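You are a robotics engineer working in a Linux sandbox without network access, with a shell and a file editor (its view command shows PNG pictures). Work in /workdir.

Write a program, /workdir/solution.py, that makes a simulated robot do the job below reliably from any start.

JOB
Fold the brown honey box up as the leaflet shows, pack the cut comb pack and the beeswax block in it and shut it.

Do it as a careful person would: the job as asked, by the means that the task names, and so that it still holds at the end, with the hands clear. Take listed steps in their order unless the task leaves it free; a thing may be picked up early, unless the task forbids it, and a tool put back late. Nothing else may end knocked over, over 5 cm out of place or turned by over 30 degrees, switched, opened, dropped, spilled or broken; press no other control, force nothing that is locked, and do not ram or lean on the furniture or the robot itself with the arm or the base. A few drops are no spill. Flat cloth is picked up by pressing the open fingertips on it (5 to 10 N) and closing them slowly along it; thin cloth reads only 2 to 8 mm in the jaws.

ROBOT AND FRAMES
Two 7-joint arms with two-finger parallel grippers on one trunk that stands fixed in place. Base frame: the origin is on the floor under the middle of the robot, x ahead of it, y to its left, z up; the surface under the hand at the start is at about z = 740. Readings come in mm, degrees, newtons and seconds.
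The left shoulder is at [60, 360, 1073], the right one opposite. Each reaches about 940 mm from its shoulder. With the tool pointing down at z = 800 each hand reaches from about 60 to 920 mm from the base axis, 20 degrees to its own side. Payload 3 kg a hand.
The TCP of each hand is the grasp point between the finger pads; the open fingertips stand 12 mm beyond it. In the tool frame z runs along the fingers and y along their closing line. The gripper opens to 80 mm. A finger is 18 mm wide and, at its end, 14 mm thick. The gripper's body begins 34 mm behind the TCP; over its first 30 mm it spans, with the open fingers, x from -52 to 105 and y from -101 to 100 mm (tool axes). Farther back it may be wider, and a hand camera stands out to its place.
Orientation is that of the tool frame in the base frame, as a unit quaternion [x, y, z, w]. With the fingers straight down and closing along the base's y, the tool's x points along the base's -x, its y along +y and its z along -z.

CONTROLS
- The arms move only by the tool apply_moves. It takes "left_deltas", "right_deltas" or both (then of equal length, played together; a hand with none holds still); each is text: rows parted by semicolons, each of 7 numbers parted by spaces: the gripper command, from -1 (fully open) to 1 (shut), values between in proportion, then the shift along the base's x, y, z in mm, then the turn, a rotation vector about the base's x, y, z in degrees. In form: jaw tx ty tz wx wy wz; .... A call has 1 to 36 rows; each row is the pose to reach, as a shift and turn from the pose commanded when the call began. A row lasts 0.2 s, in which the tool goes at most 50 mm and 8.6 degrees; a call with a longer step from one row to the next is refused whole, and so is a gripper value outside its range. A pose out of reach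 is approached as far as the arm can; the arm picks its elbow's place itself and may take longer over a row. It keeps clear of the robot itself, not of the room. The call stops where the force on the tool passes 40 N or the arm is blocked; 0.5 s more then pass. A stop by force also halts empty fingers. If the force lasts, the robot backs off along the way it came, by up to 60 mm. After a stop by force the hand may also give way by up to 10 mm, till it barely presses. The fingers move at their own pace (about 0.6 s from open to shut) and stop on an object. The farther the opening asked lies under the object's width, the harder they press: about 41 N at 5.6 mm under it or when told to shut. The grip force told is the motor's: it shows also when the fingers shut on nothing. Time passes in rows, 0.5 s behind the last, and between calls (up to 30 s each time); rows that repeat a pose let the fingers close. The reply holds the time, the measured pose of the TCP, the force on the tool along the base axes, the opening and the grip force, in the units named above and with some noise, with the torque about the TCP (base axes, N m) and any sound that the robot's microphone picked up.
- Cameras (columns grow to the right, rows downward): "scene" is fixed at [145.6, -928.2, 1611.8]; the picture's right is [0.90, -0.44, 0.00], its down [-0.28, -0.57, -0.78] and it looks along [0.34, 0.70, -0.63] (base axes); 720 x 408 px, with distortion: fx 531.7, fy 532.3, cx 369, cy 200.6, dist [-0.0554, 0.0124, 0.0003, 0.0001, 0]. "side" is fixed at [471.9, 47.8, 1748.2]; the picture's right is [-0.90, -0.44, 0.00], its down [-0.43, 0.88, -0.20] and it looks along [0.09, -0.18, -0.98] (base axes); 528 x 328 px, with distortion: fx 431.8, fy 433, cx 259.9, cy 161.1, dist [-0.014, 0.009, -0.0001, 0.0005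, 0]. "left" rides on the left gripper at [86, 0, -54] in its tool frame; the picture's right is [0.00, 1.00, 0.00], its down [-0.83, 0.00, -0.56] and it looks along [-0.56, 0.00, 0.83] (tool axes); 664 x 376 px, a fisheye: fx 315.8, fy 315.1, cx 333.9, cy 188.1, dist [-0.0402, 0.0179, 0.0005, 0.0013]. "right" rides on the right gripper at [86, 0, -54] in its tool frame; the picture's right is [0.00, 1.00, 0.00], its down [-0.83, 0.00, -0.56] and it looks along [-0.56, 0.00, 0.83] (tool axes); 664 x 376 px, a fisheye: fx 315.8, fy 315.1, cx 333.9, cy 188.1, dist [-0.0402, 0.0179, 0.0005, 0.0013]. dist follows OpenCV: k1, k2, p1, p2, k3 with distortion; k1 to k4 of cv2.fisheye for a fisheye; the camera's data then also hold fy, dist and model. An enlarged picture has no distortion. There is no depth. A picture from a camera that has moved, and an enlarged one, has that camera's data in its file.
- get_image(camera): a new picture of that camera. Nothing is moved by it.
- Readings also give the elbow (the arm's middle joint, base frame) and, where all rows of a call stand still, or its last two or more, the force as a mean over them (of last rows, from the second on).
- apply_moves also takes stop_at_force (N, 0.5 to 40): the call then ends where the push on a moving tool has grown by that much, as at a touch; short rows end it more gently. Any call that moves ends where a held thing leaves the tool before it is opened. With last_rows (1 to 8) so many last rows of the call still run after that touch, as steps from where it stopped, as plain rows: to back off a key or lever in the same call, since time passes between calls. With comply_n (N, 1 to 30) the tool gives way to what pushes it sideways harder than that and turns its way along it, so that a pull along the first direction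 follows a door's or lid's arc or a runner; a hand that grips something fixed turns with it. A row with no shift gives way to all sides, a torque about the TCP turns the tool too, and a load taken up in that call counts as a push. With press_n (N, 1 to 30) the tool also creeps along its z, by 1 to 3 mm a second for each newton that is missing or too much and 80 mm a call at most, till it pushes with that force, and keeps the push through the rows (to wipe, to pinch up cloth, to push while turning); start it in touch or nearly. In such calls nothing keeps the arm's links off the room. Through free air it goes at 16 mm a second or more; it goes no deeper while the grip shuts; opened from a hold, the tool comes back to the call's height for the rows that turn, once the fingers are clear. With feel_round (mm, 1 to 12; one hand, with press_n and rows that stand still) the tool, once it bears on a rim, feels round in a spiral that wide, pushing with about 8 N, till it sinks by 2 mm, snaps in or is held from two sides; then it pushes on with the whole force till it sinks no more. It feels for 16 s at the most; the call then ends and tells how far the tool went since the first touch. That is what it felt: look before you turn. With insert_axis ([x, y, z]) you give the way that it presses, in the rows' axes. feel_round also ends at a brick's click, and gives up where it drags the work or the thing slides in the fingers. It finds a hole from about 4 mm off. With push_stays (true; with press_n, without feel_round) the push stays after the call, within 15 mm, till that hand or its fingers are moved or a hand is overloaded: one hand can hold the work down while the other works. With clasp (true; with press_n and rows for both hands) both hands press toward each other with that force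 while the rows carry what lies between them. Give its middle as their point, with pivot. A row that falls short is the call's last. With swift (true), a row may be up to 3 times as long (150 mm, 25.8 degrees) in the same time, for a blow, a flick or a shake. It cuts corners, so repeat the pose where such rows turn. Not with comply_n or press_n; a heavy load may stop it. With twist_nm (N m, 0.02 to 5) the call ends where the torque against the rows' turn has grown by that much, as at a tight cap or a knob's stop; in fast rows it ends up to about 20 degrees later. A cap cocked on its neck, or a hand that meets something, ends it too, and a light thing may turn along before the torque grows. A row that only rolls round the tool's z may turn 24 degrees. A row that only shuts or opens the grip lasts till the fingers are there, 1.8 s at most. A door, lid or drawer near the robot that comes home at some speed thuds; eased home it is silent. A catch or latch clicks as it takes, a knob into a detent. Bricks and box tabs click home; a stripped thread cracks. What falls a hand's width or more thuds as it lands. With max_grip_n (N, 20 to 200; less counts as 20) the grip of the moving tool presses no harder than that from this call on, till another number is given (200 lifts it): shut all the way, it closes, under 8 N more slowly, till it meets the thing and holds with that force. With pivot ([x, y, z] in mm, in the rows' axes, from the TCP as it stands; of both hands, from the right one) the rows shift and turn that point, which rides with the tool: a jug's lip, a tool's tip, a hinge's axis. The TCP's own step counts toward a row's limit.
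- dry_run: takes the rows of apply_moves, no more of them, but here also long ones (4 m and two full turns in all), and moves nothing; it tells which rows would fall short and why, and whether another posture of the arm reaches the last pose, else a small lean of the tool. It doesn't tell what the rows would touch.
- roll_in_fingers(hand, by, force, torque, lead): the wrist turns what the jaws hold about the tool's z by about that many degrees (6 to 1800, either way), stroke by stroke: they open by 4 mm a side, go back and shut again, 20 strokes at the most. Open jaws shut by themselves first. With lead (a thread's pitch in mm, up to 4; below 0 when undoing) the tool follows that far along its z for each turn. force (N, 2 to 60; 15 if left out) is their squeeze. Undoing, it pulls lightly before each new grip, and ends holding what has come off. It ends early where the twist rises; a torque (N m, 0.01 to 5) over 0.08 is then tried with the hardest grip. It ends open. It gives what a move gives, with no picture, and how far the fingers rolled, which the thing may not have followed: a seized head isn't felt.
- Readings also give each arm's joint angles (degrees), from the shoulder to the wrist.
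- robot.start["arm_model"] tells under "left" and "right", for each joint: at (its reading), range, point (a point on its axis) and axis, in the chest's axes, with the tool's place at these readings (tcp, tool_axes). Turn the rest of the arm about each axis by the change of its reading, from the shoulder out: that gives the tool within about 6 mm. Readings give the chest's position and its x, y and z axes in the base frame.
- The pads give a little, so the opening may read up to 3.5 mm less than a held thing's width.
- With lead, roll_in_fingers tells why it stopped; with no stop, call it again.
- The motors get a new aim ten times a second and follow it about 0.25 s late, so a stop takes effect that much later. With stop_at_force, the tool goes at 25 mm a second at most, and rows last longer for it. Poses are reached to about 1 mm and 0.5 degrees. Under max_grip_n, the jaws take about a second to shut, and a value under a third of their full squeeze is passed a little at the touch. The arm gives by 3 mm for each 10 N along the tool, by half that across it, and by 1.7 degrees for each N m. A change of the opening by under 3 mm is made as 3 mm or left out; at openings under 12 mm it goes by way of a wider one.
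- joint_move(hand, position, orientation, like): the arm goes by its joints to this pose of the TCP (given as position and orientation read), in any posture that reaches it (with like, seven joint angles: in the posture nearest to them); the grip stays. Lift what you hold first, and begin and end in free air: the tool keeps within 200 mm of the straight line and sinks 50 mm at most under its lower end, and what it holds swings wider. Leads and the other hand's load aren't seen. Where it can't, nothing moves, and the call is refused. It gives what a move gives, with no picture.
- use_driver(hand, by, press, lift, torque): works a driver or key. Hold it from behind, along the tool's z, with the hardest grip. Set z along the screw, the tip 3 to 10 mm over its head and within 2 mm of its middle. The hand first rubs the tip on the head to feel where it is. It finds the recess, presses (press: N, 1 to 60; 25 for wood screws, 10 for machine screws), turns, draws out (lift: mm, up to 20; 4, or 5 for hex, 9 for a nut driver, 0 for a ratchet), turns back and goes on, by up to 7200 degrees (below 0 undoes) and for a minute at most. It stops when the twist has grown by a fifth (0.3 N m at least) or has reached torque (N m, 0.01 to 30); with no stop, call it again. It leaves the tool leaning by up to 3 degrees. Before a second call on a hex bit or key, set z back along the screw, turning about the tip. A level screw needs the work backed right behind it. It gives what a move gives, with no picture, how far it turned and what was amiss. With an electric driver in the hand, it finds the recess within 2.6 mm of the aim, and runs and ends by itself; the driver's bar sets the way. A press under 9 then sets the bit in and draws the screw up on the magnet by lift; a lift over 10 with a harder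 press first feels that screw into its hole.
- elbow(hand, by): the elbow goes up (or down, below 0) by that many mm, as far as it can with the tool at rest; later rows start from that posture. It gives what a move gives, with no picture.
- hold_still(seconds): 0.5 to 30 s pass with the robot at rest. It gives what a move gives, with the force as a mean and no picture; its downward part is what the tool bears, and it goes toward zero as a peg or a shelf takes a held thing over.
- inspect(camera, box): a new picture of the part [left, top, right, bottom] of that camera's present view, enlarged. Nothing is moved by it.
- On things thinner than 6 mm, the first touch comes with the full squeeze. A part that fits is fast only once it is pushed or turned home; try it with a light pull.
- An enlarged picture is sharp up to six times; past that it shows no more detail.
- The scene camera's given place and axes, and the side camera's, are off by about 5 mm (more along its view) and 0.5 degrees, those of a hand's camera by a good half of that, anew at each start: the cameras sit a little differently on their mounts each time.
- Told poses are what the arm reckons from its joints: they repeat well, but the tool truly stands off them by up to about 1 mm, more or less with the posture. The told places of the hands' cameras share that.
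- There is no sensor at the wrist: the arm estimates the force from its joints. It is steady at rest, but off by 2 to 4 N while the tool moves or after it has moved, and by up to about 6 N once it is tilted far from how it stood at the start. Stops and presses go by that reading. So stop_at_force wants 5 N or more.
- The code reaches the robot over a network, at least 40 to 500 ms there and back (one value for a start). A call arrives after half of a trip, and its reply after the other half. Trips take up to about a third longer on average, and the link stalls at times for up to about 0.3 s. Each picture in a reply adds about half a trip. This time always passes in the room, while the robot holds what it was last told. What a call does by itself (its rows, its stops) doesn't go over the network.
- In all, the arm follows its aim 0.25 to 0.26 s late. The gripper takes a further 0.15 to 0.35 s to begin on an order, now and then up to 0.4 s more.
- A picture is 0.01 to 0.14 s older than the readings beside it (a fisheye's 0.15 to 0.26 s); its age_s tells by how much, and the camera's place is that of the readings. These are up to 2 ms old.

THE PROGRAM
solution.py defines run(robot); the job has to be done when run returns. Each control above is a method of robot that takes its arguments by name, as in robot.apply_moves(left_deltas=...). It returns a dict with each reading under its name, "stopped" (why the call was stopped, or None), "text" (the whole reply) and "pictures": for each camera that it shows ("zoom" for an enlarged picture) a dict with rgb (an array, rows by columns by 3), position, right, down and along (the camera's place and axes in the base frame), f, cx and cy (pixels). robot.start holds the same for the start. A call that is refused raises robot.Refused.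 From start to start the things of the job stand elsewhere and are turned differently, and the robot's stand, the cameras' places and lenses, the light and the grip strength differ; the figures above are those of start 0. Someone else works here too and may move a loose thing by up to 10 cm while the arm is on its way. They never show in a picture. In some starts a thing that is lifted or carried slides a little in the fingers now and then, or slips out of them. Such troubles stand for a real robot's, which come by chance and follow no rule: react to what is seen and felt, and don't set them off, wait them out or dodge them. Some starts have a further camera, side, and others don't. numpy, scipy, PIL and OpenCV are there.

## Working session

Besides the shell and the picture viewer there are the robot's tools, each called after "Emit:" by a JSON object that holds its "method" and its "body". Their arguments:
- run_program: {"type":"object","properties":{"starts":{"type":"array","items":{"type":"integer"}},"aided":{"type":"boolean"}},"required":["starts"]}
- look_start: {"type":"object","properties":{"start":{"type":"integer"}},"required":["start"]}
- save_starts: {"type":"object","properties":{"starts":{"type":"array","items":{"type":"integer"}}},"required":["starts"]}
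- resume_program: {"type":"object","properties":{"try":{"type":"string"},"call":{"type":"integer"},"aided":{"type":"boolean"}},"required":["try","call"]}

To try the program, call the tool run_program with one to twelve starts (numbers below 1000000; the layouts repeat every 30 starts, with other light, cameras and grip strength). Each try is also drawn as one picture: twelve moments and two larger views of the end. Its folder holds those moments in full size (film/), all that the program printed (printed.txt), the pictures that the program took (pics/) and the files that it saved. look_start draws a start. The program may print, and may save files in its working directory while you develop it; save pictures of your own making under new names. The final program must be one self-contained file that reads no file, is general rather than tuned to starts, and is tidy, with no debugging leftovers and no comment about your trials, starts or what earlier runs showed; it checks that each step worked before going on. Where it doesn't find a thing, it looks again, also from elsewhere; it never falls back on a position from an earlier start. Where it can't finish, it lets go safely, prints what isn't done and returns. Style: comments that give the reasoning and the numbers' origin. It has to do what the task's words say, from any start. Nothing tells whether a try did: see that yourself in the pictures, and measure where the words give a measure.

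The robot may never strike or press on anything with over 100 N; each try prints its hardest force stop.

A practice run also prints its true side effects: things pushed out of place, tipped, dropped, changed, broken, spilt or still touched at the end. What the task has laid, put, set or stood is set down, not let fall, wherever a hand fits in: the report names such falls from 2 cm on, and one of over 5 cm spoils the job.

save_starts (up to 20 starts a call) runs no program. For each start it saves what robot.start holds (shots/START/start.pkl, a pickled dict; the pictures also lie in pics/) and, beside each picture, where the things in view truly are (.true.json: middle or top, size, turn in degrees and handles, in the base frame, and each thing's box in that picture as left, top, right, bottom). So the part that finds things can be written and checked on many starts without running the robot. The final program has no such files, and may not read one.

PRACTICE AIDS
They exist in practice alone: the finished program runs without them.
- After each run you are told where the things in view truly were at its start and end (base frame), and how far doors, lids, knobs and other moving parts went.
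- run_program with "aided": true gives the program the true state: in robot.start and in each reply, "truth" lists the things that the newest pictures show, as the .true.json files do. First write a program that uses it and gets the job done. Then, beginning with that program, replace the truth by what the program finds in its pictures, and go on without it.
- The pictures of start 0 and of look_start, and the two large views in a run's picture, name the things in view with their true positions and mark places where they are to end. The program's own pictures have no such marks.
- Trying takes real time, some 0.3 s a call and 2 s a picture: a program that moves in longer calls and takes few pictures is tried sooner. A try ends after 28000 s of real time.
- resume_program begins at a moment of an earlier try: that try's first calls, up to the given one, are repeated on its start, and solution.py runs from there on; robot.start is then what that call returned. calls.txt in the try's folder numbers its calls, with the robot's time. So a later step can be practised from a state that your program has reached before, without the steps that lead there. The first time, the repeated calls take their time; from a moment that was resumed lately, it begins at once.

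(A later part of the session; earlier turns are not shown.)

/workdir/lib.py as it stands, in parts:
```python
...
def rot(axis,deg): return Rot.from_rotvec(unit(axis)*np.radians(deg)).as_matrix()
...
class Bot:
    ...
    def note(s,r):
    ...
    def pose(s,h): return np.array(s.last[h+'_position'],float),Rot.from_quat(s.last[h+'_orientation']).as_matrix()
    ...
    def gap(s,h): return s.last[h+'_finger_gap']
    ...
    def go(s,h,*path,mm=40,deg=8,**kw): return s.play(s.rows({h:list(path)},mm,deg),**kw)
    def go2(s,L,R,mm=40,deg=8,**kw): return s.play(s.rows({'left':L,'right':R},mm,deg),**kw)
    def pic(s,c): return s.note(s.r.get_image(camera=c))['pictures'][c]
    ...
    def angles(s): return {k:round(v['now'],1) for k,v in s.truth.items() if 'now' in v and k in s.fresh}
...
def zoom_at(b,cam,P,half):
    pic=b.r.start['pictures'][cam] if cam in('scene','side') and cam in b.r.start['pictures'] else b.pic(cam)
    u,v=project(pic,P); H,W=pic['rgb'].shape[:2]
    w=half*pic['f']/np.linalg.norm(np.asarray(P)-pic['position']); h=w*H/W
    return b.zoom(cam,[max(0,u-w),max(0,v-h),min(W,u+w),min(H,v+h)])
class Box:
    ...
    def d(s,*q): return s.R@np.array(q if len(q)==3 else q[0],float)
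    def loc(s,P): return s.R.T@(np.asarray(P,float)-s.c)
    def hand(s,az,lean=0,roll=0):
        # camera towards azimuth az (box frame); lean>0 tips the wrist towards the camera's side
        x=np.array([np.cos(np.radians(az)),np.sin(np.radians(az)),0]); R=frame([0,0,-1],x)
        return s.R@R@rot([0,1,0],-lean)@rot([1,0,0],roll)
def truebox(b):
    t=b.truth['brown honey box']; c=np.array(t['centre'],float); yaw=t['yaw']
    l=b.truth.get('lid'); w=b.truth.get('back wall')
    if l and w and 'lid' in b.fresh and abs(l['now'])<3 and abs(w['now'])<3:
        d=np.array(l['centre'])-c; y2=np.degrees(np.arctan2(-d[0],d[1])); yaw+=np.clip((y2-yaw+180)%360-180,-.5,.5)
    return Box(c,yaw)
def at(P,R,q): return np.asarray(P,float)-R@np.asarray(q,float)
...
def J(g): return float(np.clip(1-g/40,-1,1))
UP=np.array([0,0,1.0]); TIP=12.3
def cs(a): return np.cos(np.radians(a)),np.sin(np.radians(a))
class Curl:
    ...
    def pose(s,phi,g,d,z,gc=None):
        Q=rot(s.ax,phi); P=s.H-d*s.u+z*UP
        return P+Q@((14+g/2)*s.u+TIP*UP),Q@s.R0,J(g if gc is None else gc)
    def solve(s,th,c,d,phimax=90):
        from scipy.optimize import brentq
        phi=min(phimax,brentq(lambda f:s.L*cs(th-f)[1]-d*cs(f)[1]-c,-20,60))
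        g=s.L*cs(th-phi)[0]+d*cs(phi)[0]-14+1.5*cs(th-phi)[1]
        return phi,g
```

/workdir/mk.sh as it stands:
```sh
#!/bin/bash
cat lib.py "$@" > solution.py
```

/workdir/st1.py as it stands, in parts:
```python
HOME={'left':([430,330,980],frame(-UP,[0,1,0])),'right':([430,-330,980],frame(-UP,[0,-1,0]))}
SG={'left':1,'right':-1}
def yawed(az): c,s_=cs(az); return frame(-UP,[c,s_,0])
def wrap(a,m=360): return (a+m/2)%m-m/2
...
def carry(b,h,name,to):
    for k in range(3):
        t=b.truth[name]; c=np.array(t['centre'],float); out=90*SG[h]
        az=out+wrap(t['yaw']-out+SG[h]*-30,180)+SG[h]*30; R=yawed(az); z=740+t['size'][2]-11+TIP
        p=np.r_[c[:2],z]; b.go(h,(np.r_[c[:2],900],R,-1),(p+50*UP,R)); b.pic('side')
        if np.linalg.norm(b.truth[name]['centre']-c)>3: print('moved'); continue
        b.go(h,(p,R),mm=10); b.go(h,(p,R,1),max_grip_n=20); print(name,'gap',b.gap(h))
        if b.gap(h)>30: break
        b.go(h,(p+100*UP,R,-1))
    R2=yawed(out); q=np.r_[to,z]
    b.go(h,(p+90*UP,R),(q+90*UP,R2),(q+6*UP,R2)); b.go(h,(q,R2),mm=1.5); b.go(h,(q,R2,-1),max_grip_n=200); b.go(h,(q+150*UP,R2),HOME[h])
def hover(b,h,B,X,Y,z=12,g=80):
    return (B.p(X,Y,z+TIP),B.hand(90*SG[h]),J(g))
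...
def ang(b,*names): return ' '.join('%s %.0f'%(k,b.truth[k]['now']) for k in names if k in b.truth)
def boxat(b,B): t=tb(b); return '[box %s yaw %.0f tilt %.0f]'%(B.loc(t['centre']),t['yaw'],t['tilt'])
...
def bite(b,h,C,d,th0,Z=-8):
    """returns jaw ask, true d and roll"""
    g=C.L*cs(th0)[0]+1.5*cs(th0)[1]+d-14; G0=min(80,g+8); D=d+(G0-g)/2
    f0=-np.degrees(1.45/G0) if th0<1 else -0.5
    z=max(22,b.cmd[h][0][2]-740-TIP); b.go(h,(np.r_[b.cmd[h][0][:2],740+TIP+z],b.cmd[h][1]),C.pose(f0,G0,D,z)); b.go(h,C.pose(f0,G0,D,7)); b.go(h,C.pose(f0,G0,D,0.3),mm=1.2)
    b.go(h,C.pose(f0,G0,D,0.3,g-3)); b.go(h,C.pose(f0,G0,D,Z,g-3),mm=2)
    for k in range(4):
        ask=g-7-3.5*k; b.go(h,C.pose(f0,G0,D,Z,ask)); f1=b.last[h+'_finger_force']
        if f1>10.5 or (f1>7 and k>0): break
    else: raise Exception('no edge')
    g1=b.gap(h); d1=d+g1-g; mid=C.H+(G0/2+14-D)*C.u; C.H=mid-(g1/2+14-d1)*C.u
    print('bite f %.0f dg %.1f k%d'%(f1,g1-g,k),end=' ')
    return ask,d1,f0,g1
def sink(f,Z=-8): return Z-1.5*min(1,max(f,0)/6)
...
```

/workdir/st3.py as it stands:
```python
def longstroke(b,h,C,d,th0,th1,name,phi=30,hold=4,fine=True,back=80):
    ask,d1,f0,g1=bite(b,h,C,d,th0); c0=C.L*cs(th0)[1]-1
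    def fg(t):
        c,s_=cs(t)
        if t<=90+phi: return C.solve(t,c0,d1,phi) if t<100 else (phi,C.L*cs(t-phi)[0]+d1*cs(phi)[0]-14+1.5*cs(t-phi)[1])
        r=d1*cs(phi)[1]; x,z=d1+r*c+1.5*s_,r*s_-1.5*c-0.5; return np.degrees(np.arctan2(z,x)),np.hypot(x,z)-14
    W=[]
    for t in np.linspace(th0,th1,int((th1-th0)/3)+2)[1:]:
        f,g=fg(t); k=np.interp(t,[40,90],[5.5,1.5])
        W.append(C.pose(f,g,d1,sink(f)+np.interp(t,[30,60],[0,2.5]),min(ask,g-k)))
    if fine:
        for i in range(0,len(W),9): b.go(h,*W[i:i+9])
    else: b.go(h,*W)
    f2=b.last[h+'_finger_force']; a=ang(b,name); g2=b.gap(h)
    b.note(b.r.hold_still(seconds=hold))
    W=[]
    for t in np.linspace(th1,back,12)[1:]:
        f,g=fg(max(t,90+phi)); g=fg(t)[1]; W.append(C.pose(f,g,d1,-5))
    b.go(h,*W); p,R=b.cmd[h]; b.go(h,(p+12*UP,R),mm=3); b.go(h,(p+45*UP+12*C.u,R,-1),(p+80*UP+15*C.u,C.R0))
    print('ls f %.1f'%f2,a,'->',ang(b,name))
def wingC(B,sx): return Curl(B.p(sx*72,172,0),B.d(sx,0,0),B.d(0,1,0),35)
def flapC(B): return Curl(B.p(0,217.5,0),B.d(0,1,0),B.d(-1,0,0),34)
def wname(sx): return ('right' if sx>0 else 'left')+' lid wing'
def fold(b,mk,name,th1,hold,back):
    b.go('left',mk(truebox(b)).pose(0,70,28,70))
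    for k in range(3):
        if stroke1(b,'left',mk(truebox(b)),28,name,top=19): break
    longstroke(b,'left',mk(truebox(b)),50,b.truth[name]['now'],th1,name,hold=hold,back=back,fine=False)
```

View /workdir/view/a.png

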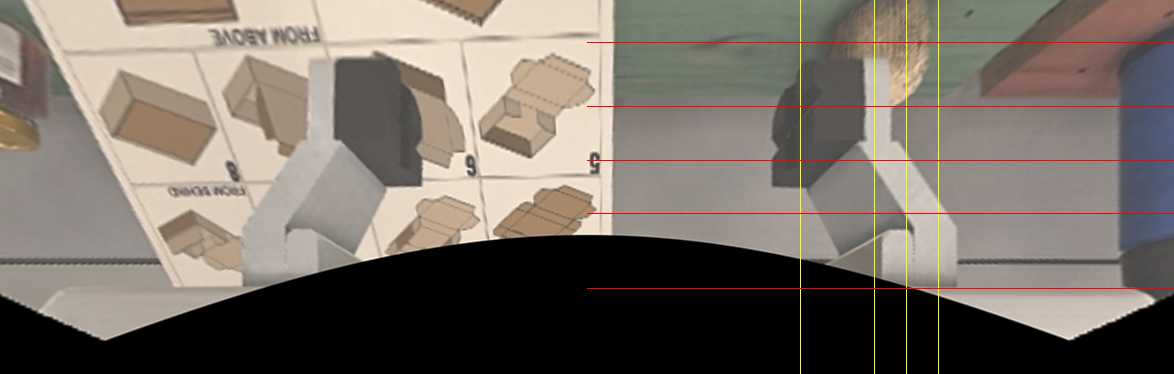

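```bash
cd /workdir
python3 - <<'EOF'
s=open('/workdir/st1.py').read()
old=s[s.index("    b.go(h,C.pose(f0,G0,D,0.3,g-3))"):s.index("    g1=b.gap(h); d1=")]
new="""    for k in range(3):
        ask=g-6-4*k; b.go(h,C.pose(f0,G0,D,0.3,ask))
        if b.last[h+'_finger_force']>2.5: break
    b.go(h,C.pose(f0,G0,D,Z,ask),mm=2); ask=min(ask-3.1,b.gap(h)-5.5); b.go(h,C.pose(f0,G0,D,Z,ask)); f1=b.last[h+'_finger_force']
"""
open('/workdir/st1.py','w').write(s.replace(old,new))
EOF
cat >> st3.py <<'EOF'
def pack(b,h,name,B,X,depth,zt):
    t=b.truth[name]; c=np.array(t['centre'],float); out=90*SG[h]
    az=out+wrap(t['yaw']-out,180); R=yawed(az); z=740+t['size'][2]-depth+TIP; w=t['size'][1]
    p=np.r_[c[:2],z]; b.go(h,(p+60*UP,R,-1)); b.go(h,(p,R),mm=10); b.go(h,(p,R,1),max_grip_n=20); g=b.gap(h)
    R2=B.hand(out); q=B.p(X,4,zt+TIP)
    b.go(h,(p+62*UP,R),(np.r_[q[:2],z+62],R2),mm=25); b.go(h,(q+5*UP,R2),mm=6); b.go(h,(q,R2),mm=1.5); b.go(h,(q,R2,J(g+4)),max_grip_n=200); b.go(h,(q+45*UP,R2),mm=6)
    print(name,g,B.loc(b.truth[name]['centre']),b.truth[name]['yaw']-B.yaw,boxat(b,B))
def packall(b):
    B=truebox(b); pack(b,'left','cut comb pack',B,-15,10,13)
    P=lambda X,z:(B.p(X,4,z+TIP),B.hand(90),1)
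    b.go('left',P(35,60),P(35,60),P(35,60)); b.go('left',P(35,12),mm=8); b.go('left',P(4,12),mm=3); b.go('left',P(12,14),P(12,100),mm=15)
    b.go('left',HOME['left']); b.pic('side'); print(B.loc(b.truth['cut comb pack']['centre']),b.truth['cut comb pack']['yaw']-B.yaw,boxat(b,B))
    pack(b,'right','beeswax block',B,21,8,24); b.go('right',(B.p(-76,-28,130),B.hand(-90,20),J(30)))
def sidepose(B,z=22,tilt=0):
    R=B.hand(-90,20); Q=rot(B.d(1,0,0),tilt); o=B.p(0,-63,0)
    return o+Q@(at(B.p(-76.5,-28,z),R,[0,0,TIP])-o),Q@R
def pusher(B,y,z,lean,X=0):
    R=B.hand(90,lean); return (at(B.p(X,y,z),R,[-9,0,TIP]),R,1)
def lidpath(B,psi,s=93,lean=25):
    bw=np.interp(psi,[0,20,40,60,90,120,150],[0,14,26,38,55,72,90]); c,s_=cs(psi)
    H=np.array([61.5+43.1*cs(bw)[0],1.5+43.1*cs(bw)[1]]); n=np.array([s_,-c])
    if psi<90-lean: T=H+113*np.array([c,s_])+1.5*n-18*np.array(cs(90-lean))
    else: T=H+s*np.array([c,s_])+1.5*n
    return pusher(B,*T,lean)
def raise1(b):
    B=truebox(b); p,R=sidepose(B)
    b.go2([(*pusher(B,260,90,15)[:2],1)],[(p-50*R[:,2],R,J(30))]); b.go('right',(p,R),mm=8); b.go('right',(p,R,1))
    b.go('right',sidepose(B,22,10),mm=2,deg=1.5)
    b.go('left',pusher(B,240,16,22),pusher(B,208,18,24),mm=10)
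    b.go2([lidpath(B,20)],[sidepose(B,19)],mm=2,deg=1.5)
    for psi in (30,40,50,60): b.go('left',lidpath(B,psi),mm=5)
    b.note(b.r.hold_still(seconds=3))
    b.go('left',*[lidpath(B,psi) for psi in (50,40,30,22)],mm=8); print(ang(b,'back wall','lid','lid flap'))
    b.go('right',(*sidepose(B),J(30))); b.go('right',(p-60*R[:,2],R),mm=10)
def topholder(B,z,lean=25):
    R=B.hand(-90,lean); return (at(B.p(0,-63,z),R,[0,0,TIP]),R,J(70))
def close(b):
    B=truebox(b)
    b.go('right',topholder(B,80),topholder(B,50)); b.go('right',topholder(B,40),mm=1.3)
    for psi in (40,60,75,90,105,120,135): b.go('left',lidpath(B,psi,np.interp(psi,[65,110],[93,70])),mm=6)
    b.go('right',topholder(B,60),(topholder(B,120)[0]+B.d(0,-80,0),topholder(B,0)[1]),mm=10)
    for psi in (145,155,160,165,170,175,180,183): b.go('left',lidpath(B,psi,70,np.interp(psi,[145,175],[25,10])),mm=3)
    b.note(b.r.hold_still(seconds=5)); p,R=b.cmd['left']; b.go('left',(p+10*UP,R),mm=2); b.go('left',(p+60*UP,R),mm=5); b.note(b.r.hold_still(seconds=5)); print(b.angles())
EOF
cat > exp/e18.py <<'EOF'
def run(robot):
    b=Bot(robot); b.pic('side'); packall(b); b.pic('side'); raise1(b); close(b)
    b.go2([HOME['left']],[HOME['right']]); b.pic('side'); zoom_at(b,'scene',truebox(b).p(0,0,20),200); print(b.angles())
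EOF
./mk.sh st1.py st2.py st3.py exp/e18.py
```

```text
(no output)
```

Emit:
{"method": "resume_program", "body": {"try": "031_start5", "call": 236, "aided": true}}

```text
start 5: the program ran to its end; ended at 679 s after 65 calls; force stops 8, the hardest at 42 N; side effects: none; picture: runs/032_start5/film.png
truly, at the start (base frame, mm): brown honey box middle [481.0, -61.0, 741.0], turned -90.0 degrees; cut comb pack middle [527.0, 220.0, 750.0], turned -14.0 degrees; brown honey box inside top [483.0, -61.0, 743.0], turned -90.0 degrees; beeswax block middle [529.0, -324.0, 748.0], turned 92.0 degrees; brown honey box left lid wing middle [645.0, 28.0, 741.0], turned to 0.0 degrees (shut 90.0, open 0.0); brown honey box left back ear middle [563.0, 38.0, 741.0], turned to 0.0 degrees (shut 90.0, open 0.0); brown honey box left side middle [481.0, 37.0, 741.0], turned to 0.0 degrees (shut 90.0, open 0.0); brown honey box right back ear middle [565.0, -158.0, 741.0], turned to 0.0 degrees (shut 90.0, open 0.0); brown honey box lid middle [643.0, -60.0, 741.0], turned to -0.0 degrees (shut 90.0, open 0.0); brown honey box back wall middle [565.0, -60.0, 741.0], turned to -0.0 degrees (shut 90.0, open 0.0); brown honey box right side middle [482.0, -159.0, 741.0], turned to 0.0 degrees (shut 90.0, open 0.0); brown honey box lid flap middle [716.0, -59.0, 741.0], turned to 0.0 degrees (shut 90.0, open 0.0); brown honey box right lid wing middle [646.0, -148.0, 741.0], turned to 0.0 degrees (shut 90.0, open 0.0); leaflet middle [885.0, -42.0, 873.0], turned -87.0 degrees; brown honey box left front ear middle [395.0, 36.0, 741.0], turned to -0.0 degrees (shut 90.0, open 0.0); brown honey box right front ear middle [397.0, -160.0, 741.0], turned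 to -0.0 degrees (shut 90.0, open 0.0)
truly, at the end (base frame, mm): brown honey box middle [479.0, -113.0, 741.0], turned 3.0 degrees; cut comb pack middle [446.0, -101.0, 753.0], turned -86.0 degrees; brown honey box inside top [479.0, -112.0, 743.0], turned 3.0 degrees; beeswax block middle [504.0, -104.0, 751.0], turned 93.0 degrees; brown honey box wall top middle [482.0, -172.0, 785.0], turned to 81.1 degrees (shut 90.0, open 0.0); brown honey box left front ear middle [432.0, -174.0, 764.0], turned to 89.5 degrees (shut 90.0, open 0.0); brown honey box front wall middle [482.0, -175.0, 763.0], turned to 89.4 degrees (shut 90.0, open 0.0); brown honey box inner wall middle [482.0, -168.0, 764.0], turned to 97.8 degrees (shut 90.0, open 0.0); brown honey box left side middle [402.0, -117.0, 763.0], turned to 88.6 degrees (shut 90.0, open 0.0); brown honey box right side middle [556.0, -110.0, 763.0], turned to 88.5 degrees (shut 90.0, open 0.0); brown honey box left lid wing middle [400.0, -24.0, 835.0], turned to 80.6 degrees (shut 90.0, open 0.0); brown honey box lid flap middle [474.0, -7.0, 883.0], turned to 103.1 degrees (shut 90.0, open 0.0); brown honey box left back ear middle [424.0, -56.0, 763.0], turned to 85.4 degrees (shut 90.0, open 0.0); brown honey box lid middle [474.0, -7.0, 828.0], turned to 23.3 degrees (shut 90.0, open 0.0); brown honey box right lid wing middle [552.0, -16.0, 835.0], turned to 70.9 degrees (shut 90.0, open 0.0); brown honey box right back ear middle [529.0, -51.0, 764.0], turned to 85.3 degrees (shut 90.0, open 0.0)
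truly, parts that move: brown honey box left lid wing turns from 90 (shut) to 0 (open) degrees: 0 at the start, 0 to 141 on the way, 80.6 at the end; brown honey box left back ear turns from 90 (shut) to 0 (open) degrees: 0 at the start, 0 to 90.5 on the way, 85.4 at the end; brown honey box left side turns from 90 (shut) to 0 (open) degrees: 0 at the start, 0 to 89.9 on the way, 88.6 at the end; brown honey box right back ear turns from 90 (shut) to 0 (open) degrees: 0 at the start, 0 to 90.9 on the way, 85.3 at the end; brown honey box lid turns from 90 (shut) to 0 (open) degrees: -0 at the start, -0.1 to 44.6 on the way, 23.3 at the end; brown honey box back wall turns from 90 (shut) to 0 (open) degrees: -0 at the start, -0.3 to 90.7 on the way, 73.6 at the end; brown honey box right side turns from 90 (shut) to 0 (open) degrees: 0 at the start, 0 to 88.6 on the way, 88.5 at the end; brown honey box lid flap turns from 90 (shut) to 0 (open) degrees: 0 at the start, 0 to 172 on the way, 103.1 at the end
cut comb pack 55.5 [-13.8   4.6  13. ] -89.5 [box [0. 0. 2.] yaw 3 tilt 0]
[-36.8   4.6  13. ] -91.5 [box [0. 0. 2.] yaw 3 tilt 0]
beeswax block 47.5 [21.2  4.1 11. ] 90.5 [box [0. 0. 1.] yaw 3 tilt 0]
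back wall 14 lid 12 lid flap 103
  STOP row 2 (left hand): 
  STOP row 8 (left hand): 
  STOP row 9 (left hand): 
  STOP row 8 (left hand): 
  STOP row 9 (left hand): 
  STOP row 9 (left hand): 
{'lid flap': 103.1, 'wall top': 81.1, 'left front ear': 89.5, 'front wall': 89.4, 'inner wall': 97.8, 'left lid wing': 80.6, 'lid': 31.1, 'right lid wing': 70.9, 'left side': 88.6, 'back wall': 73.6, 'left back ear': 88.0, 'right back ear': 88.0}
{'lid flap': 103.1, 'wall top': 81.1, 'left front ear': 89.5, 'front wall': 89.4, 'inner wall': 97.8, 'left lid wing': 80.6, 'lid': 23.3, 'right lid wing': 70.9, 'left side': 88.6, 'right side': 88.5, 'left back ear': 85.4, 'right back ear': 85.3}
```

```bash
cd /workdir && grep -E "raise1|close" runs/032_start5/log.txt | sed -E 's/\([^)]*\)\(/(/g' | cut -c1-200
```

```text
 595.7 raise1:338 box 463 -53 741 y2.5 t0 L(0.2 268.4 87.9) g0.0 f17.2 F(0 -1 0) e0 R(-92.2 -44.4 69.5) g30.5 f0.1 F(0 0 -2) e1 
 597.7 raise1:338 box 463 -53 741 y2.5 t0 R(-91.7 -28.5 24.8) g30.1 f0.0 F(-3 -3 8) e3 
 598.9 raise1:338 box 463 -53 741 y2.1 t0 R(-77.8 -28.6 25.1) g2.8 f22.2 F(-1 0 6) e3 wt=81
 601.0 raise1:339 box 463 -54 751 y2.9 t9 R(-78.3 -30.7 30.1) g2.8 f21.7 F(-1 2 2) e2 ls=90
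 604.0 raise1:340 box 463 -54 750 y2.9 t8 L(1.2 217.6 14.8) g0.0 f17.7 F(-0 -1 1) e1 
 606.3 raise1:341 box 463 -54 741 y2.0 t0 L(-1.5 212.6 29.6) g0.0 f17.1 F(-0 3 -0) e1 R(-77.4 -28.6 24.6) g2.8 f22.5 F(-6 -8 16) e6 l=9 bw=11
 607.9 raise1:342 box 464 -54 741 y2.0 t0 L(-2.7 202.9 52.0) g0.0 f17.4 F(1 2 -0) e1 l=14 bw=16
 609.7 raise1:342 box 464 -54 741 y2.0 t0 L(-2.3 189.6 72.2) g0.0 f17.2 F(-0 1 -0) e1 l=20 bw=21
 612.0 raise1:342 box 464 -54 741 y2.0 t0 L(-1.5 173.0 89.9) g0.0 f17.2 F(-0 3 2) e1 l=24 bw=27 lbe=82
 613.7 raise1:342 box 464 -54 741 y2.0 t0 L(-1.5 154.3 105.2) g0.0 f16.8 F(1 1 -1) e1 l=28 bw=33 lbe=84 rbe=82
 621.0 raise1:344 box 464 -54 741 y2.0 t0 L(-1.8 208.9 33.8) g0.0 f17.7 F(-1 -1 1) e2 l=12 bw=14 lbe=82 rbe=83
 622.3 raise1:345 box 464 -54 741 y2.0 t0 R(-91.7 -27.0 24.5) g29.4 f0.0 F(-3 -1 3) e3 
 624.1 raise1:345 box 464 -54 741 y2.0 t0 R(-92.5 -47.9 78.2) g29.7 f0.1 F(-1 1 -2) e1 rbe=82
 625.4 close:350 box 464 -54 741 y2.0 t0 R(-35.3 -62.7 50.5) g69.7 f0.2 F(-2 -0 -0) e1 
 627.6 close:350 box 464 -54 741 y2.0 t0 R(-35.4 -62.4 45.0) g69.7 f0.0 F(-4 1 13) e5 
 629.8 close:351 box 464 -54 741 y2.0 t0 L(1.4 188.0 71.6) g0.0 f17.4 F(1 -0 0) e1 l=18 bw=23
 632.1 close:351 box 464 -54 742 y2.0 t0 L(0.6 153.0 104.7) g0.0 f16.9 F(0 0 0) e1 fw=90 l=28 ls=89 bw=33 lbe=83
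 633.9 close:351 box 464 -54 743 y2.0 t1 L(1.1 123.3 113.1) g0.0 f17.5 F(-1 1 1) e1 l=32 bw=43 rbe=84
 635.5 close:351 box 464 -54 742 y2.0 t1 L(1.3 95.4 113.3) g0.0 f17.7 F(1 1 1) e1 l=31 bw=57 rbe=86
 637.2 close:351 box 464 -54 741 y2.0 t0 L(1.5 71.5 107.0) g0.0 f17.4 F(1 1 0) e2 fw=89 l=29 bw=71 rbe=88
 638.7 close:351 box 464 -54 741 y2.0 t0 L(0.7 48.9 100.5) g0.0 f16.4 F(0 1 1) e1 l=28 bw=85 lbe=89 rbe=89
 640.7 close:351 box 464 -55 742 y2.0 t1 L(1.2 28.8 90.6) g0.0 f17.4 F(2 2 2) e1 fw=90 l=40 bw=91 lbe=90 rbe=90
 644.2 close:352 box 464 -57 741 y2.0 t0 R(-35.3 -139.5 119.8) g69.7 f0.0 F(-1 1 -2) e1 fw=89 l=38
 646.1 close:353 box 465 -65 741 y2.0 t0 L(0.9 26.4 85.3) g0.0 f17.2 F(-2 3 9) e4 l=44 rlw=75 rs=88
 647.7 close:353 box 468 -73 741 y2.0 t0 L(0.7 26.7 84.6) g0.0 f17.0 F(-1 8 25) e13 llw=81 l=45 rlw=73 rbe=91
 649.0 close:353 box 467 -80 741 y2.0 t0 L(8.0 31.0 84.9) g10.0 f0.0 F(1 0 1) e18 l=43 rbe=90 STOP stopped in row 2 (left hand): the force on the tool passed its limit at 40 N (th
 651.4 close:353 box 471 -84 741 y1.0 t0 L(-0.8 33.6 81.2) g0.0 f0.2 F(1 -0 3) e20 l=44 rlw=72 STOP stopped in row 8 (left hand): the force on the tool passed its limit at 42 N (th
 653.7 close:353 box 473 -87 741 y1.0 t0 L(-2.8 35.9 79.0) g0.0 f0.0 F(1 -1 4) e23  STOP stopped in row 9 (left hand): the force on the tool passed its limit at 40 N (th
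 655.9 close:353 box 475 -90 741 y1.0 t0 L(-3.5 37.4 77.8) g0.1 f0.4 F(0 -0 2) e28 rlw=71 STOP stopped in row 8 (left hand): the force on the tool passed its limit at 41 N (th
 658.2 close:353 box 476 -93 741 y1.0 t0 L(-4.2 39.2 75.7) g0.0 f0.0 F(-0 -0 4) e32  STOP stopped in row 9 (left hand): the force on the tool passed its limit at 42 N (th
 660.5 close:353 box 478 -97 741 y1.0 t0 L(-5.2 42.7 73.5) g0.1 f0.3 F(0 -0 4) e33 l=43 STOP stopped in row 9 (left hand): the force on the tool passed its limit at 40 N (th
 667.7 close:354 box 479 -113 741 y3.0 t0 L(-4.5 59.5 83.5) g0.0 f0.1 F(-0 -1 0) e1 l=31 bw=82 lbe=89 rbe=89
 670.4 close:354 box 479 -113 741 y3.0 t0 L(-4.5 59.5 133.1) g0.0 f0.0 F(-0 -1 -0) e1 bw=74 lbe=88 rbe=88
```

```bash
cd /workdir
python3 - <<'EOF'
s=open('/workdir/st3.py').read()
a=s.index('def longstroke'); e=s.index('def wingC')
s=s[:a]+'''def curlpath(C,d1,g1,ask,f0,th0,th1,phi,c0):
    W=[]
    for t in np.linspace(th0,th1,int((th1-th0)/3)+2)[1:]:
        f,g=C.solve(t,c0,d1,phi) if t<100 else (phi,C.L*cs(t-phi)[0]+d1*cs(phi)[0]-14+1.5*cs(t-phi)[1])
        k=np.interp(t,[40,90],[5.5,1.5]); f=max(f,f0)
        W.append(C.pose(f+f0*max(0,1-f/5)*(th0<1),g,d1,sink(f)+np.interp(t,[30,60],[0,2.5]),ask if g-k>ask-2 and t<25 else min(ask,g-k)))
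    return W,f,g
def tippose(C,t,r,f,g):
    c,s_=cs(t); Q=rot(C.ax,f); T=C.H+(r*c+1.5*s_)*C.u+(1.5+r*s_-1.5*c)*UP
    return T+Q@(-g/2*C.u+TIP*UP),Q@C.R0,J(g)
def strokeA(b,h,C,d,th1,name):
    ask,d1,f0,g1=bite(b,h,C,d,0)
    W,f,g=curlpath(C,d1,g1,ask,f0,0,th1,30,0); b.go(h,*W); f2=b.last[h+'_finger_force']; a=ang(b,name)
    b.go(h,*[C.pose(x,g1,d1,-5,g1) for x in np.linspace(f,10,5)[1:]]); b.go(h,C.pose(10,g1,d1,8,g1),mm=3)
    print('sA f %.0f'%f2,a,'->',ang(b,name)); return f2>1
def longstroke(b,h,C,d,th0,th1,name,phi=29,hold=4,fine=False):
    ask,d1,f0,g1=bite(b,h,C,d,th0)
    W,f,g=curlpath(C,d1,g1,ask,f0,th0,122,phi,C.L*cs(th0)[1]-1); r0=d1*cs(phi)[1]+1.5
    late=[tippose(C,t,np.interp(t,[122,150],[r0,26]),np.interp(t,[122,140,175],[phi,14,4]),g-1.5) for t in np.linspace(122,th1,int((th1-122)/3)+2)[1:]]
    W+=late
    if fine:
        for i in range(0,len(W),9): b.go(h,*W[i:i+9])
    else: b.go(h,*W)
    a=ang(b,name); b.note(b.r.hold_still(seconds=hold))
    b.go(h,*[tippose(C,t,26,6,g-1.5) for t in np.linspace(th1,80,12)[1:]]); p,R=b.cmd[h]; b.go(h,(p+30*UP,R),(p+70*UP,C.R0,-1),mm=10)
    print('ls',a,'->',ang(b,name))
'''+s[e:]
a=s.index('def fold'); e=s.index('def pack(')
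s=s[:a]+'''def fold(b,mk,name,th1,hold):
    b.go('left',mk(truebox(b)).pose(0,70,34,70))
    for k in range(3):
        if strokeA(b,'left',mk(truebox(b)),34,42,name): break
    longstroke(b,'left',mk(truebox(b)),42,b.truth[name]['now'],th1,name,hold=hold)
'''+s[e:]
s=s.replace("def lidpath(B,psi,s=93,lean=25):","def lidpath(B,psi,s=93,lean=25,L=113):").replace("T=H+113*np.array","T=H+L*np.array").replace("[0,14,26,38,55,72,90]","[0,11,22,33,57,82,90]")
s+='''
def backwall(b):
    B=truebox(b); p,R=sidepose(B)
    b.go2([(*pusher(B,290,90,15)[:2],1)],[(p-50*R[:,2],R,J(30))]); b.go('right',(p,R),mm=8); b.go('right',(p,R,1))
    b.go('right',sidepose(B,22,10),mm=2,deg=1.5)
    b.go('left',pusher(B,275,18,22),pusher(B,240,20,24),mm=10)
    b.go2([lidpath(B,20,L=147)],[sidepose(B,20)],mm=2,deg=1.5)
    b.go('left',*[lidpath(B,psi,L=147) for psi in (30,40,50,60)],mm=6)
    for w in (pusher(B,130,112,35),pusher(B,100,85,40),pusher(B,78,62,42),pusher(B,63,54,42)): b.go('left',w,mm=5)
    b.note(b.r.hold_still(seconds=2)); print('up',ang(b,'back wall','lid','lid flap'))
    b.go('left',pusher(B,100,70,42),pusher(B,180,130,30),pusher(B,200,200,10),mm=15); print('rest',ang(b,'back wall','lid','lid flap'))
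    def Q(psi,s=128):
        bw=psi*0.8; c,s_=cs(psi); T=np.array([61.5+43.1*cs(bw)[0],1.5+43.1*cs(bw)[1]])+s*np.array([c,s_])+1.5*np.array([-s_,c])
        R=B.hand(90); return (at(B.p(0,*T),R,[9,0,TIP]),R,1)
    b.go('left',pusher(B,70,215,0),Q(85))
    for psi in (70,55,40,25,12,2): b.go('left',Q(psi),mm=8)
    b.go('left',hover(b,'left',B,0,190,50,0),hover(b,'left',B,0,150,80,0),mm=8); print('flat',ang(b,'back wall','lid','lid flap'))
'''
open('/workdir/st3.py','w').write(s)
EOF
cat > exp/e17.py <<'EOF'
def run(robot):
    b=Bot(robot); b.pic('side'); backwall(b); B=truebox(b)
    for sx in (1,-1):
        fold(b,lambda B:wingC(B,sx),wname(sx),158,4); print(boxat(b,B))
    B=truebox(b); b.go('left',(B.p(0,190,130),B.hand(180))); fold(b,flapC,'lid flap',174,8); print(boxat(b,B))
    p,R=b.cmd['right']; b.go('right',(p,R,J(30))); b.go('right',(p-60*R[:,2],R),mm=10)
    b.go2([HOME['left']],[HOME['right']]); b.pic('side')
EOF
./mk.sh st1.py st2.py st3.py exp/e17.py
```

```text
(no output)
```

Emit:
{"method": "resume_program", "body": {"try": "028_start5", "call": 162, "aided": true}}

```text
start 5: the program ran to its end; ended at 613 s after 105 calls; force stops 1, the hardest at 40 N; side effects: none; picture: runs/033_start5/film.png
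truly, at the start (base frame, mm): brown honey box middle [481.0, -61.0, 741.0], turned -90.0 degrees; cut comb pack middle [527.0, 220.0, 750.0], turned -14.0 degrees; brown honey box inside top [483.0, -61.0, 743.0], turned -90.0 degrees; beeswax block middle [529.0, -324.0, 748.0], turned 92.0 degrees; brown honey box left lid wing middle [645.0, 28.0, 741.0], turned to 0.0 degrees (shut 90.0, open 0.0); brown honey box left back ear middle [563.0, 38.0, 741.0], turned to 0.0 degrees (shut 90.0, open 0.0); brown honey box left side middle [481.0, 37.0, 741.0], turned to 0.0 degrees (shut 90.0, open 0.0); brown honey box right back ear middle [565.0, -158.0, 741.0], turned to 0.0 degrees (shut 90.0, open 0.0); brown honey box lid middle [643.0, -60.0, 741.0], turned to -0.0 degrees (shut 90.0, open 0.0); brown honey box back wall middle [565.0, -60.0, 741.0], turned to -0.0 degrees (shut 90.0, open 0.0); brown honey box right side middle [482.0, -159.0, 741.0], turned to 0.0 degrees (shut 90.0, open 0.0); brown honey box lid flap middle [716.0, -59.0, 741.0], turned to 0.0 degrees (shut 90.0, open 0.0); brown honey box right lid wing middle [646.0, -148.0, 741.0], turned to 0.0 degrees (shut 90.0, open 0.0); leaflet middle [885.0, -42.0, 873.0], turned -87.0 degrees; brown honey box left front ear middle [395.0, 36.0, 741.0], turned to -0.0 degrees (shut 90.0, open 0.0); brown honey box right front ear middle [397.0, -160.0, 741.0], turned to -0.0 degrees (shut 90.0, open 0.0)
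truly, at the end (base frame, mm): brown honey box middle [467.0, -44.0, 741.0], turned 1.0 degrees; cut comb pack middle [420.0, 449.0, 750.0], turned -90.0 degrees; brown honey box inside top [467.0, -42.0, 743.0], turned 1.0 degrees; beeswax block middle [420.0, -449.0, 748.0], turned 90.0 degrees; brown honey box lid flap middle [465.0, 160.0, 806.0], turned to 83.2 degrees (shut 90.0, open 0.0); brown honey box left lid wing middle [390.0, 109.0, 783.0], turned to 78.5 degrees (shut 90.0, open 0.0); brown honey box wall top middle [467.0, -102.0, 785.0], turned to 81.2 degrees (shut 90.0, open 0.0); brown honey box lid middle [465.0, 113.0, 767.0], turned to 17.4 degrees (shut 90.0, open 0.0); brown honey box right lid wing middle [540.0, 110.0, 783.0], turned to 79.6 degrees (shut 90.0, open 0.0); brown honey box front wall middle [467.0, -105.0, 763.0], turned to 89.4 degrees (shut 90.0, open 0.0); brown honey box inner wall middle [467.0, -98.0, 764.0], turned to 97.8 degrees (shut 90.0, open 0.0); brown honey box left side middle [390.0, -44.0, 763.0], turned to 90.1 degrees (shut 90.0, open 0.0); brown honey box back wall middle [466.0, 40.0, 744.0], turned to 5.3 degrees (shut 90.0, open 0.0); brown honey box right side middle [544.0, -43.0, 763.0], turned to 88.6 degrees (shut 90.0, open 0.0); brown honey box left back ear middle [414.0, 18.0, 763.0], turned to 81.2 degrees (shut 90.0, open 0.0); brown honey box right back ear middle [519.0, 19.0, 763.0], turned to 81.2 degrees (shut 90.0, open 0.0)
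truly, parts that move: brown honey box left lid wing turns from 90 (shut) to 0 (open) degrees: 0 at the start, 0 to 135.8 on the way, 78.5 at the end; brown honey box left back ear turns from 90 (shut) to 0 (open) degrees: 0 at the start, 0 to 82.1 on the way, 81.2 at the end; brown honey box left side turns from 90 (shut) to 0 (open) degrees: 0 at the start, 0 to 90.5 on the way, 90.1 at the end; brown honey box right back ear turns from 90 (shut) to 0 (open) degrees: 0 at the start, 0 to 81.6 on the way, 81.2 at the end; brown honey box lid turns from 90 (shut) to 0 (open) degrees: -0 at the start, -0 to 115.7 on the way, 17.4 at the end; brown honey box back wall turns from 90 (shut) to 0 (open) degrees: -0 at the start, -0.3 to 25.5 on the way, 5.3 at the end; brown honey box right side turns from 90 (shut) to 0 (open) degrees: 0 at the start, 0 to 88.8 on the way, 88.6 at the end; brown honey box lid flap turns from 90 (shut) to 0 (open) degrees: 0 at the start, 0 to 172 on the way, 83.2 at the end
up back wall 21 lid 116 lid flap 0
rest back wall 8 lid 62 lid flap 0
flat back wall 3 lid 18 lid flap 0
bite f 13 dg -7.7 k1 sA f 0 right lid wing 5 -> right lid wing 5
  STOP row 1 (left hand): 
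bite f 11 dg -13.6 k2 sA f 5 right lid wing 50 -> right lid wing 16
bite f 11 dg -13.0 k2   STOP row 5 (left hand): 
ls right lid wing 136 -> right lid wing 80
[box [-2.  1.  2.] yaw 1 tilt 0]
bite f 10 dg -4.8 k0 sA f 10 left lid wing 41 -> left lid wing 14
bite f 13 dg -7.5 k1 ls left lid wing 135 -> left lid wing 79
[box [-2.  0.  2.] yaw 1 tilt 0]
bite f 13 dg -3.0 k0 sA f 10 lid flap 40 -> lid flap 14
bite f 13 dg -3.4 k0 ls lid flap 172 -> lid flap 83
[box [0. 0. 2.] yaw 1 tilt 0]
```

```bash
cd /workdir && grep -E "backwall" runs/033_start5/log.txt | sed -E 's/\([^)]*\)\(/(/g' | cut -c1-160 | tail -16; grep STOP runs/033_start5/log.txt | cut -c1-200; tail -1 runs/033_start5/calls.txt
```

```text
 367.6 backwall:366 box 468 -45 753 y0.0 t10 L(1.2 249.1 15.9) g0.0 f17.1 F(0 -1 1) e1 
 370.8 backwall:367 box 469 -45 742 y0.0 t0 L(0.5 245.0 37.7) g0.0 f17.2 F(1 2 1) e1 R(-78.4 -27.0 22.7) g2.8 f22.2 F(-0 -2 6) e3 l=9 lf=1 bw=10
 375.4 backwall:368 box 469 -45 742 y0.0 t0 L(0.3 174.1 131.4) g0.0 f16.8 F(-1 1 -1) e0 l=35 lf=3 bw=26 lbe=82
 377.9 backwall:369 box 469 -45 741 y-1.0 t0 L(-2.4 139.4 107.2) g0.0 f17.1 F(-0 2 4) e1 l=74 lf=0 bw=2
 380.3 backwall:369 box 469 -45 741 y-1.0 t0 L(-1.8 108.4 79.1) g0.0 f17.1 F(0 0 1) e1 l=72 bw=20
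 382.3 backwall:369 box 469 -45 741 y-1.0 t0 L(-1.9 86.8 56.2) g0.0 f17.3 F(0 1 2) e1 l=98
 383.8 backwall:369 box 470 -45 741 y-1.0 t0 L(-2.6 71.2 47.6) g0.0 f17.2 F(1 1 2) e1 l=116 bw=22
 390.2 backwall:371 box 469 -44 741 y0.0 t0 L(0.7 209.8 198.2) g0.0 f17.6 F(1 0 -0) e1 l=62 bw=8
 392.1 backwall:375 box 469 -44 741 y0.0 t0 L(-0.1 78.1 168.9) g0.0 f17.2 F(1 -0 1) e1 l=61
 393.9 backwall:376 box 469 -44 741 y0.0 t0 L(-0.3 119.3 157.9) g0.0 f17.0 F(0 -1 1) e0 
 395.8 backwall:376 box 469 -44 741 y0.0 t0 L(0.0 156.2 136.9) g0.0 f17.1 F(-0 -0 0) e1 l=57 bw=7
 397.6 backwall:376 box 469 -44 741 y0.0 t0 L(0.5 186.1 107.5) g0.0 f17.7 F(0 -0 1) e0 l=44 bw=4
 399.6 backwall:376 box 469 -44 741 y0.0 t0 L(-0.2 209.1 71.0) g0.0 f17.0 F(1 -2 2) e1 l=29 bw=1 lbe=81
 401.2 backwall:376 box 469 -44 741 y0.0 t0 L(0.1 219.9 36.2) g0.0 f17.8 F(-0 -1 2) e1 l=15 bw=0
 402.7 backwall:376 box 469 -44 741 y-0.4 t0 L(-1.2 223.6 8.0) g0.0 f17.8 F(0 -1 2) e1 l=2
 406.1 backwall:377 box 469 -44 741 y0.0 t0 L(-0.2 150.2 79.7) g0.0 f17.3 F(0 0 0) e0 l=18 bw=3
 433.6 bite:163 box 468 -44 742 y0.7 t0 L(55.7 171.4 2.9)(107.5 171.2 1.3) g51.8 f0.0 F(5 -0 4) e3 rlw=7 STOP stopped in row 1 (left hand): the force on the tool passed its limit at 40 N (th
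 483.7 longstroke:308 box 464 -40 741 y2.8 t0 L(56.8 166.5 23.1)(65.8 166.1 24.1) g9.1 f0.6 F(1 -1 0) e19 rlw=108 STOP stopped in row 5 (left hand): the held thing left the tool; the commanded pose i
267 612.5 s get_image
```

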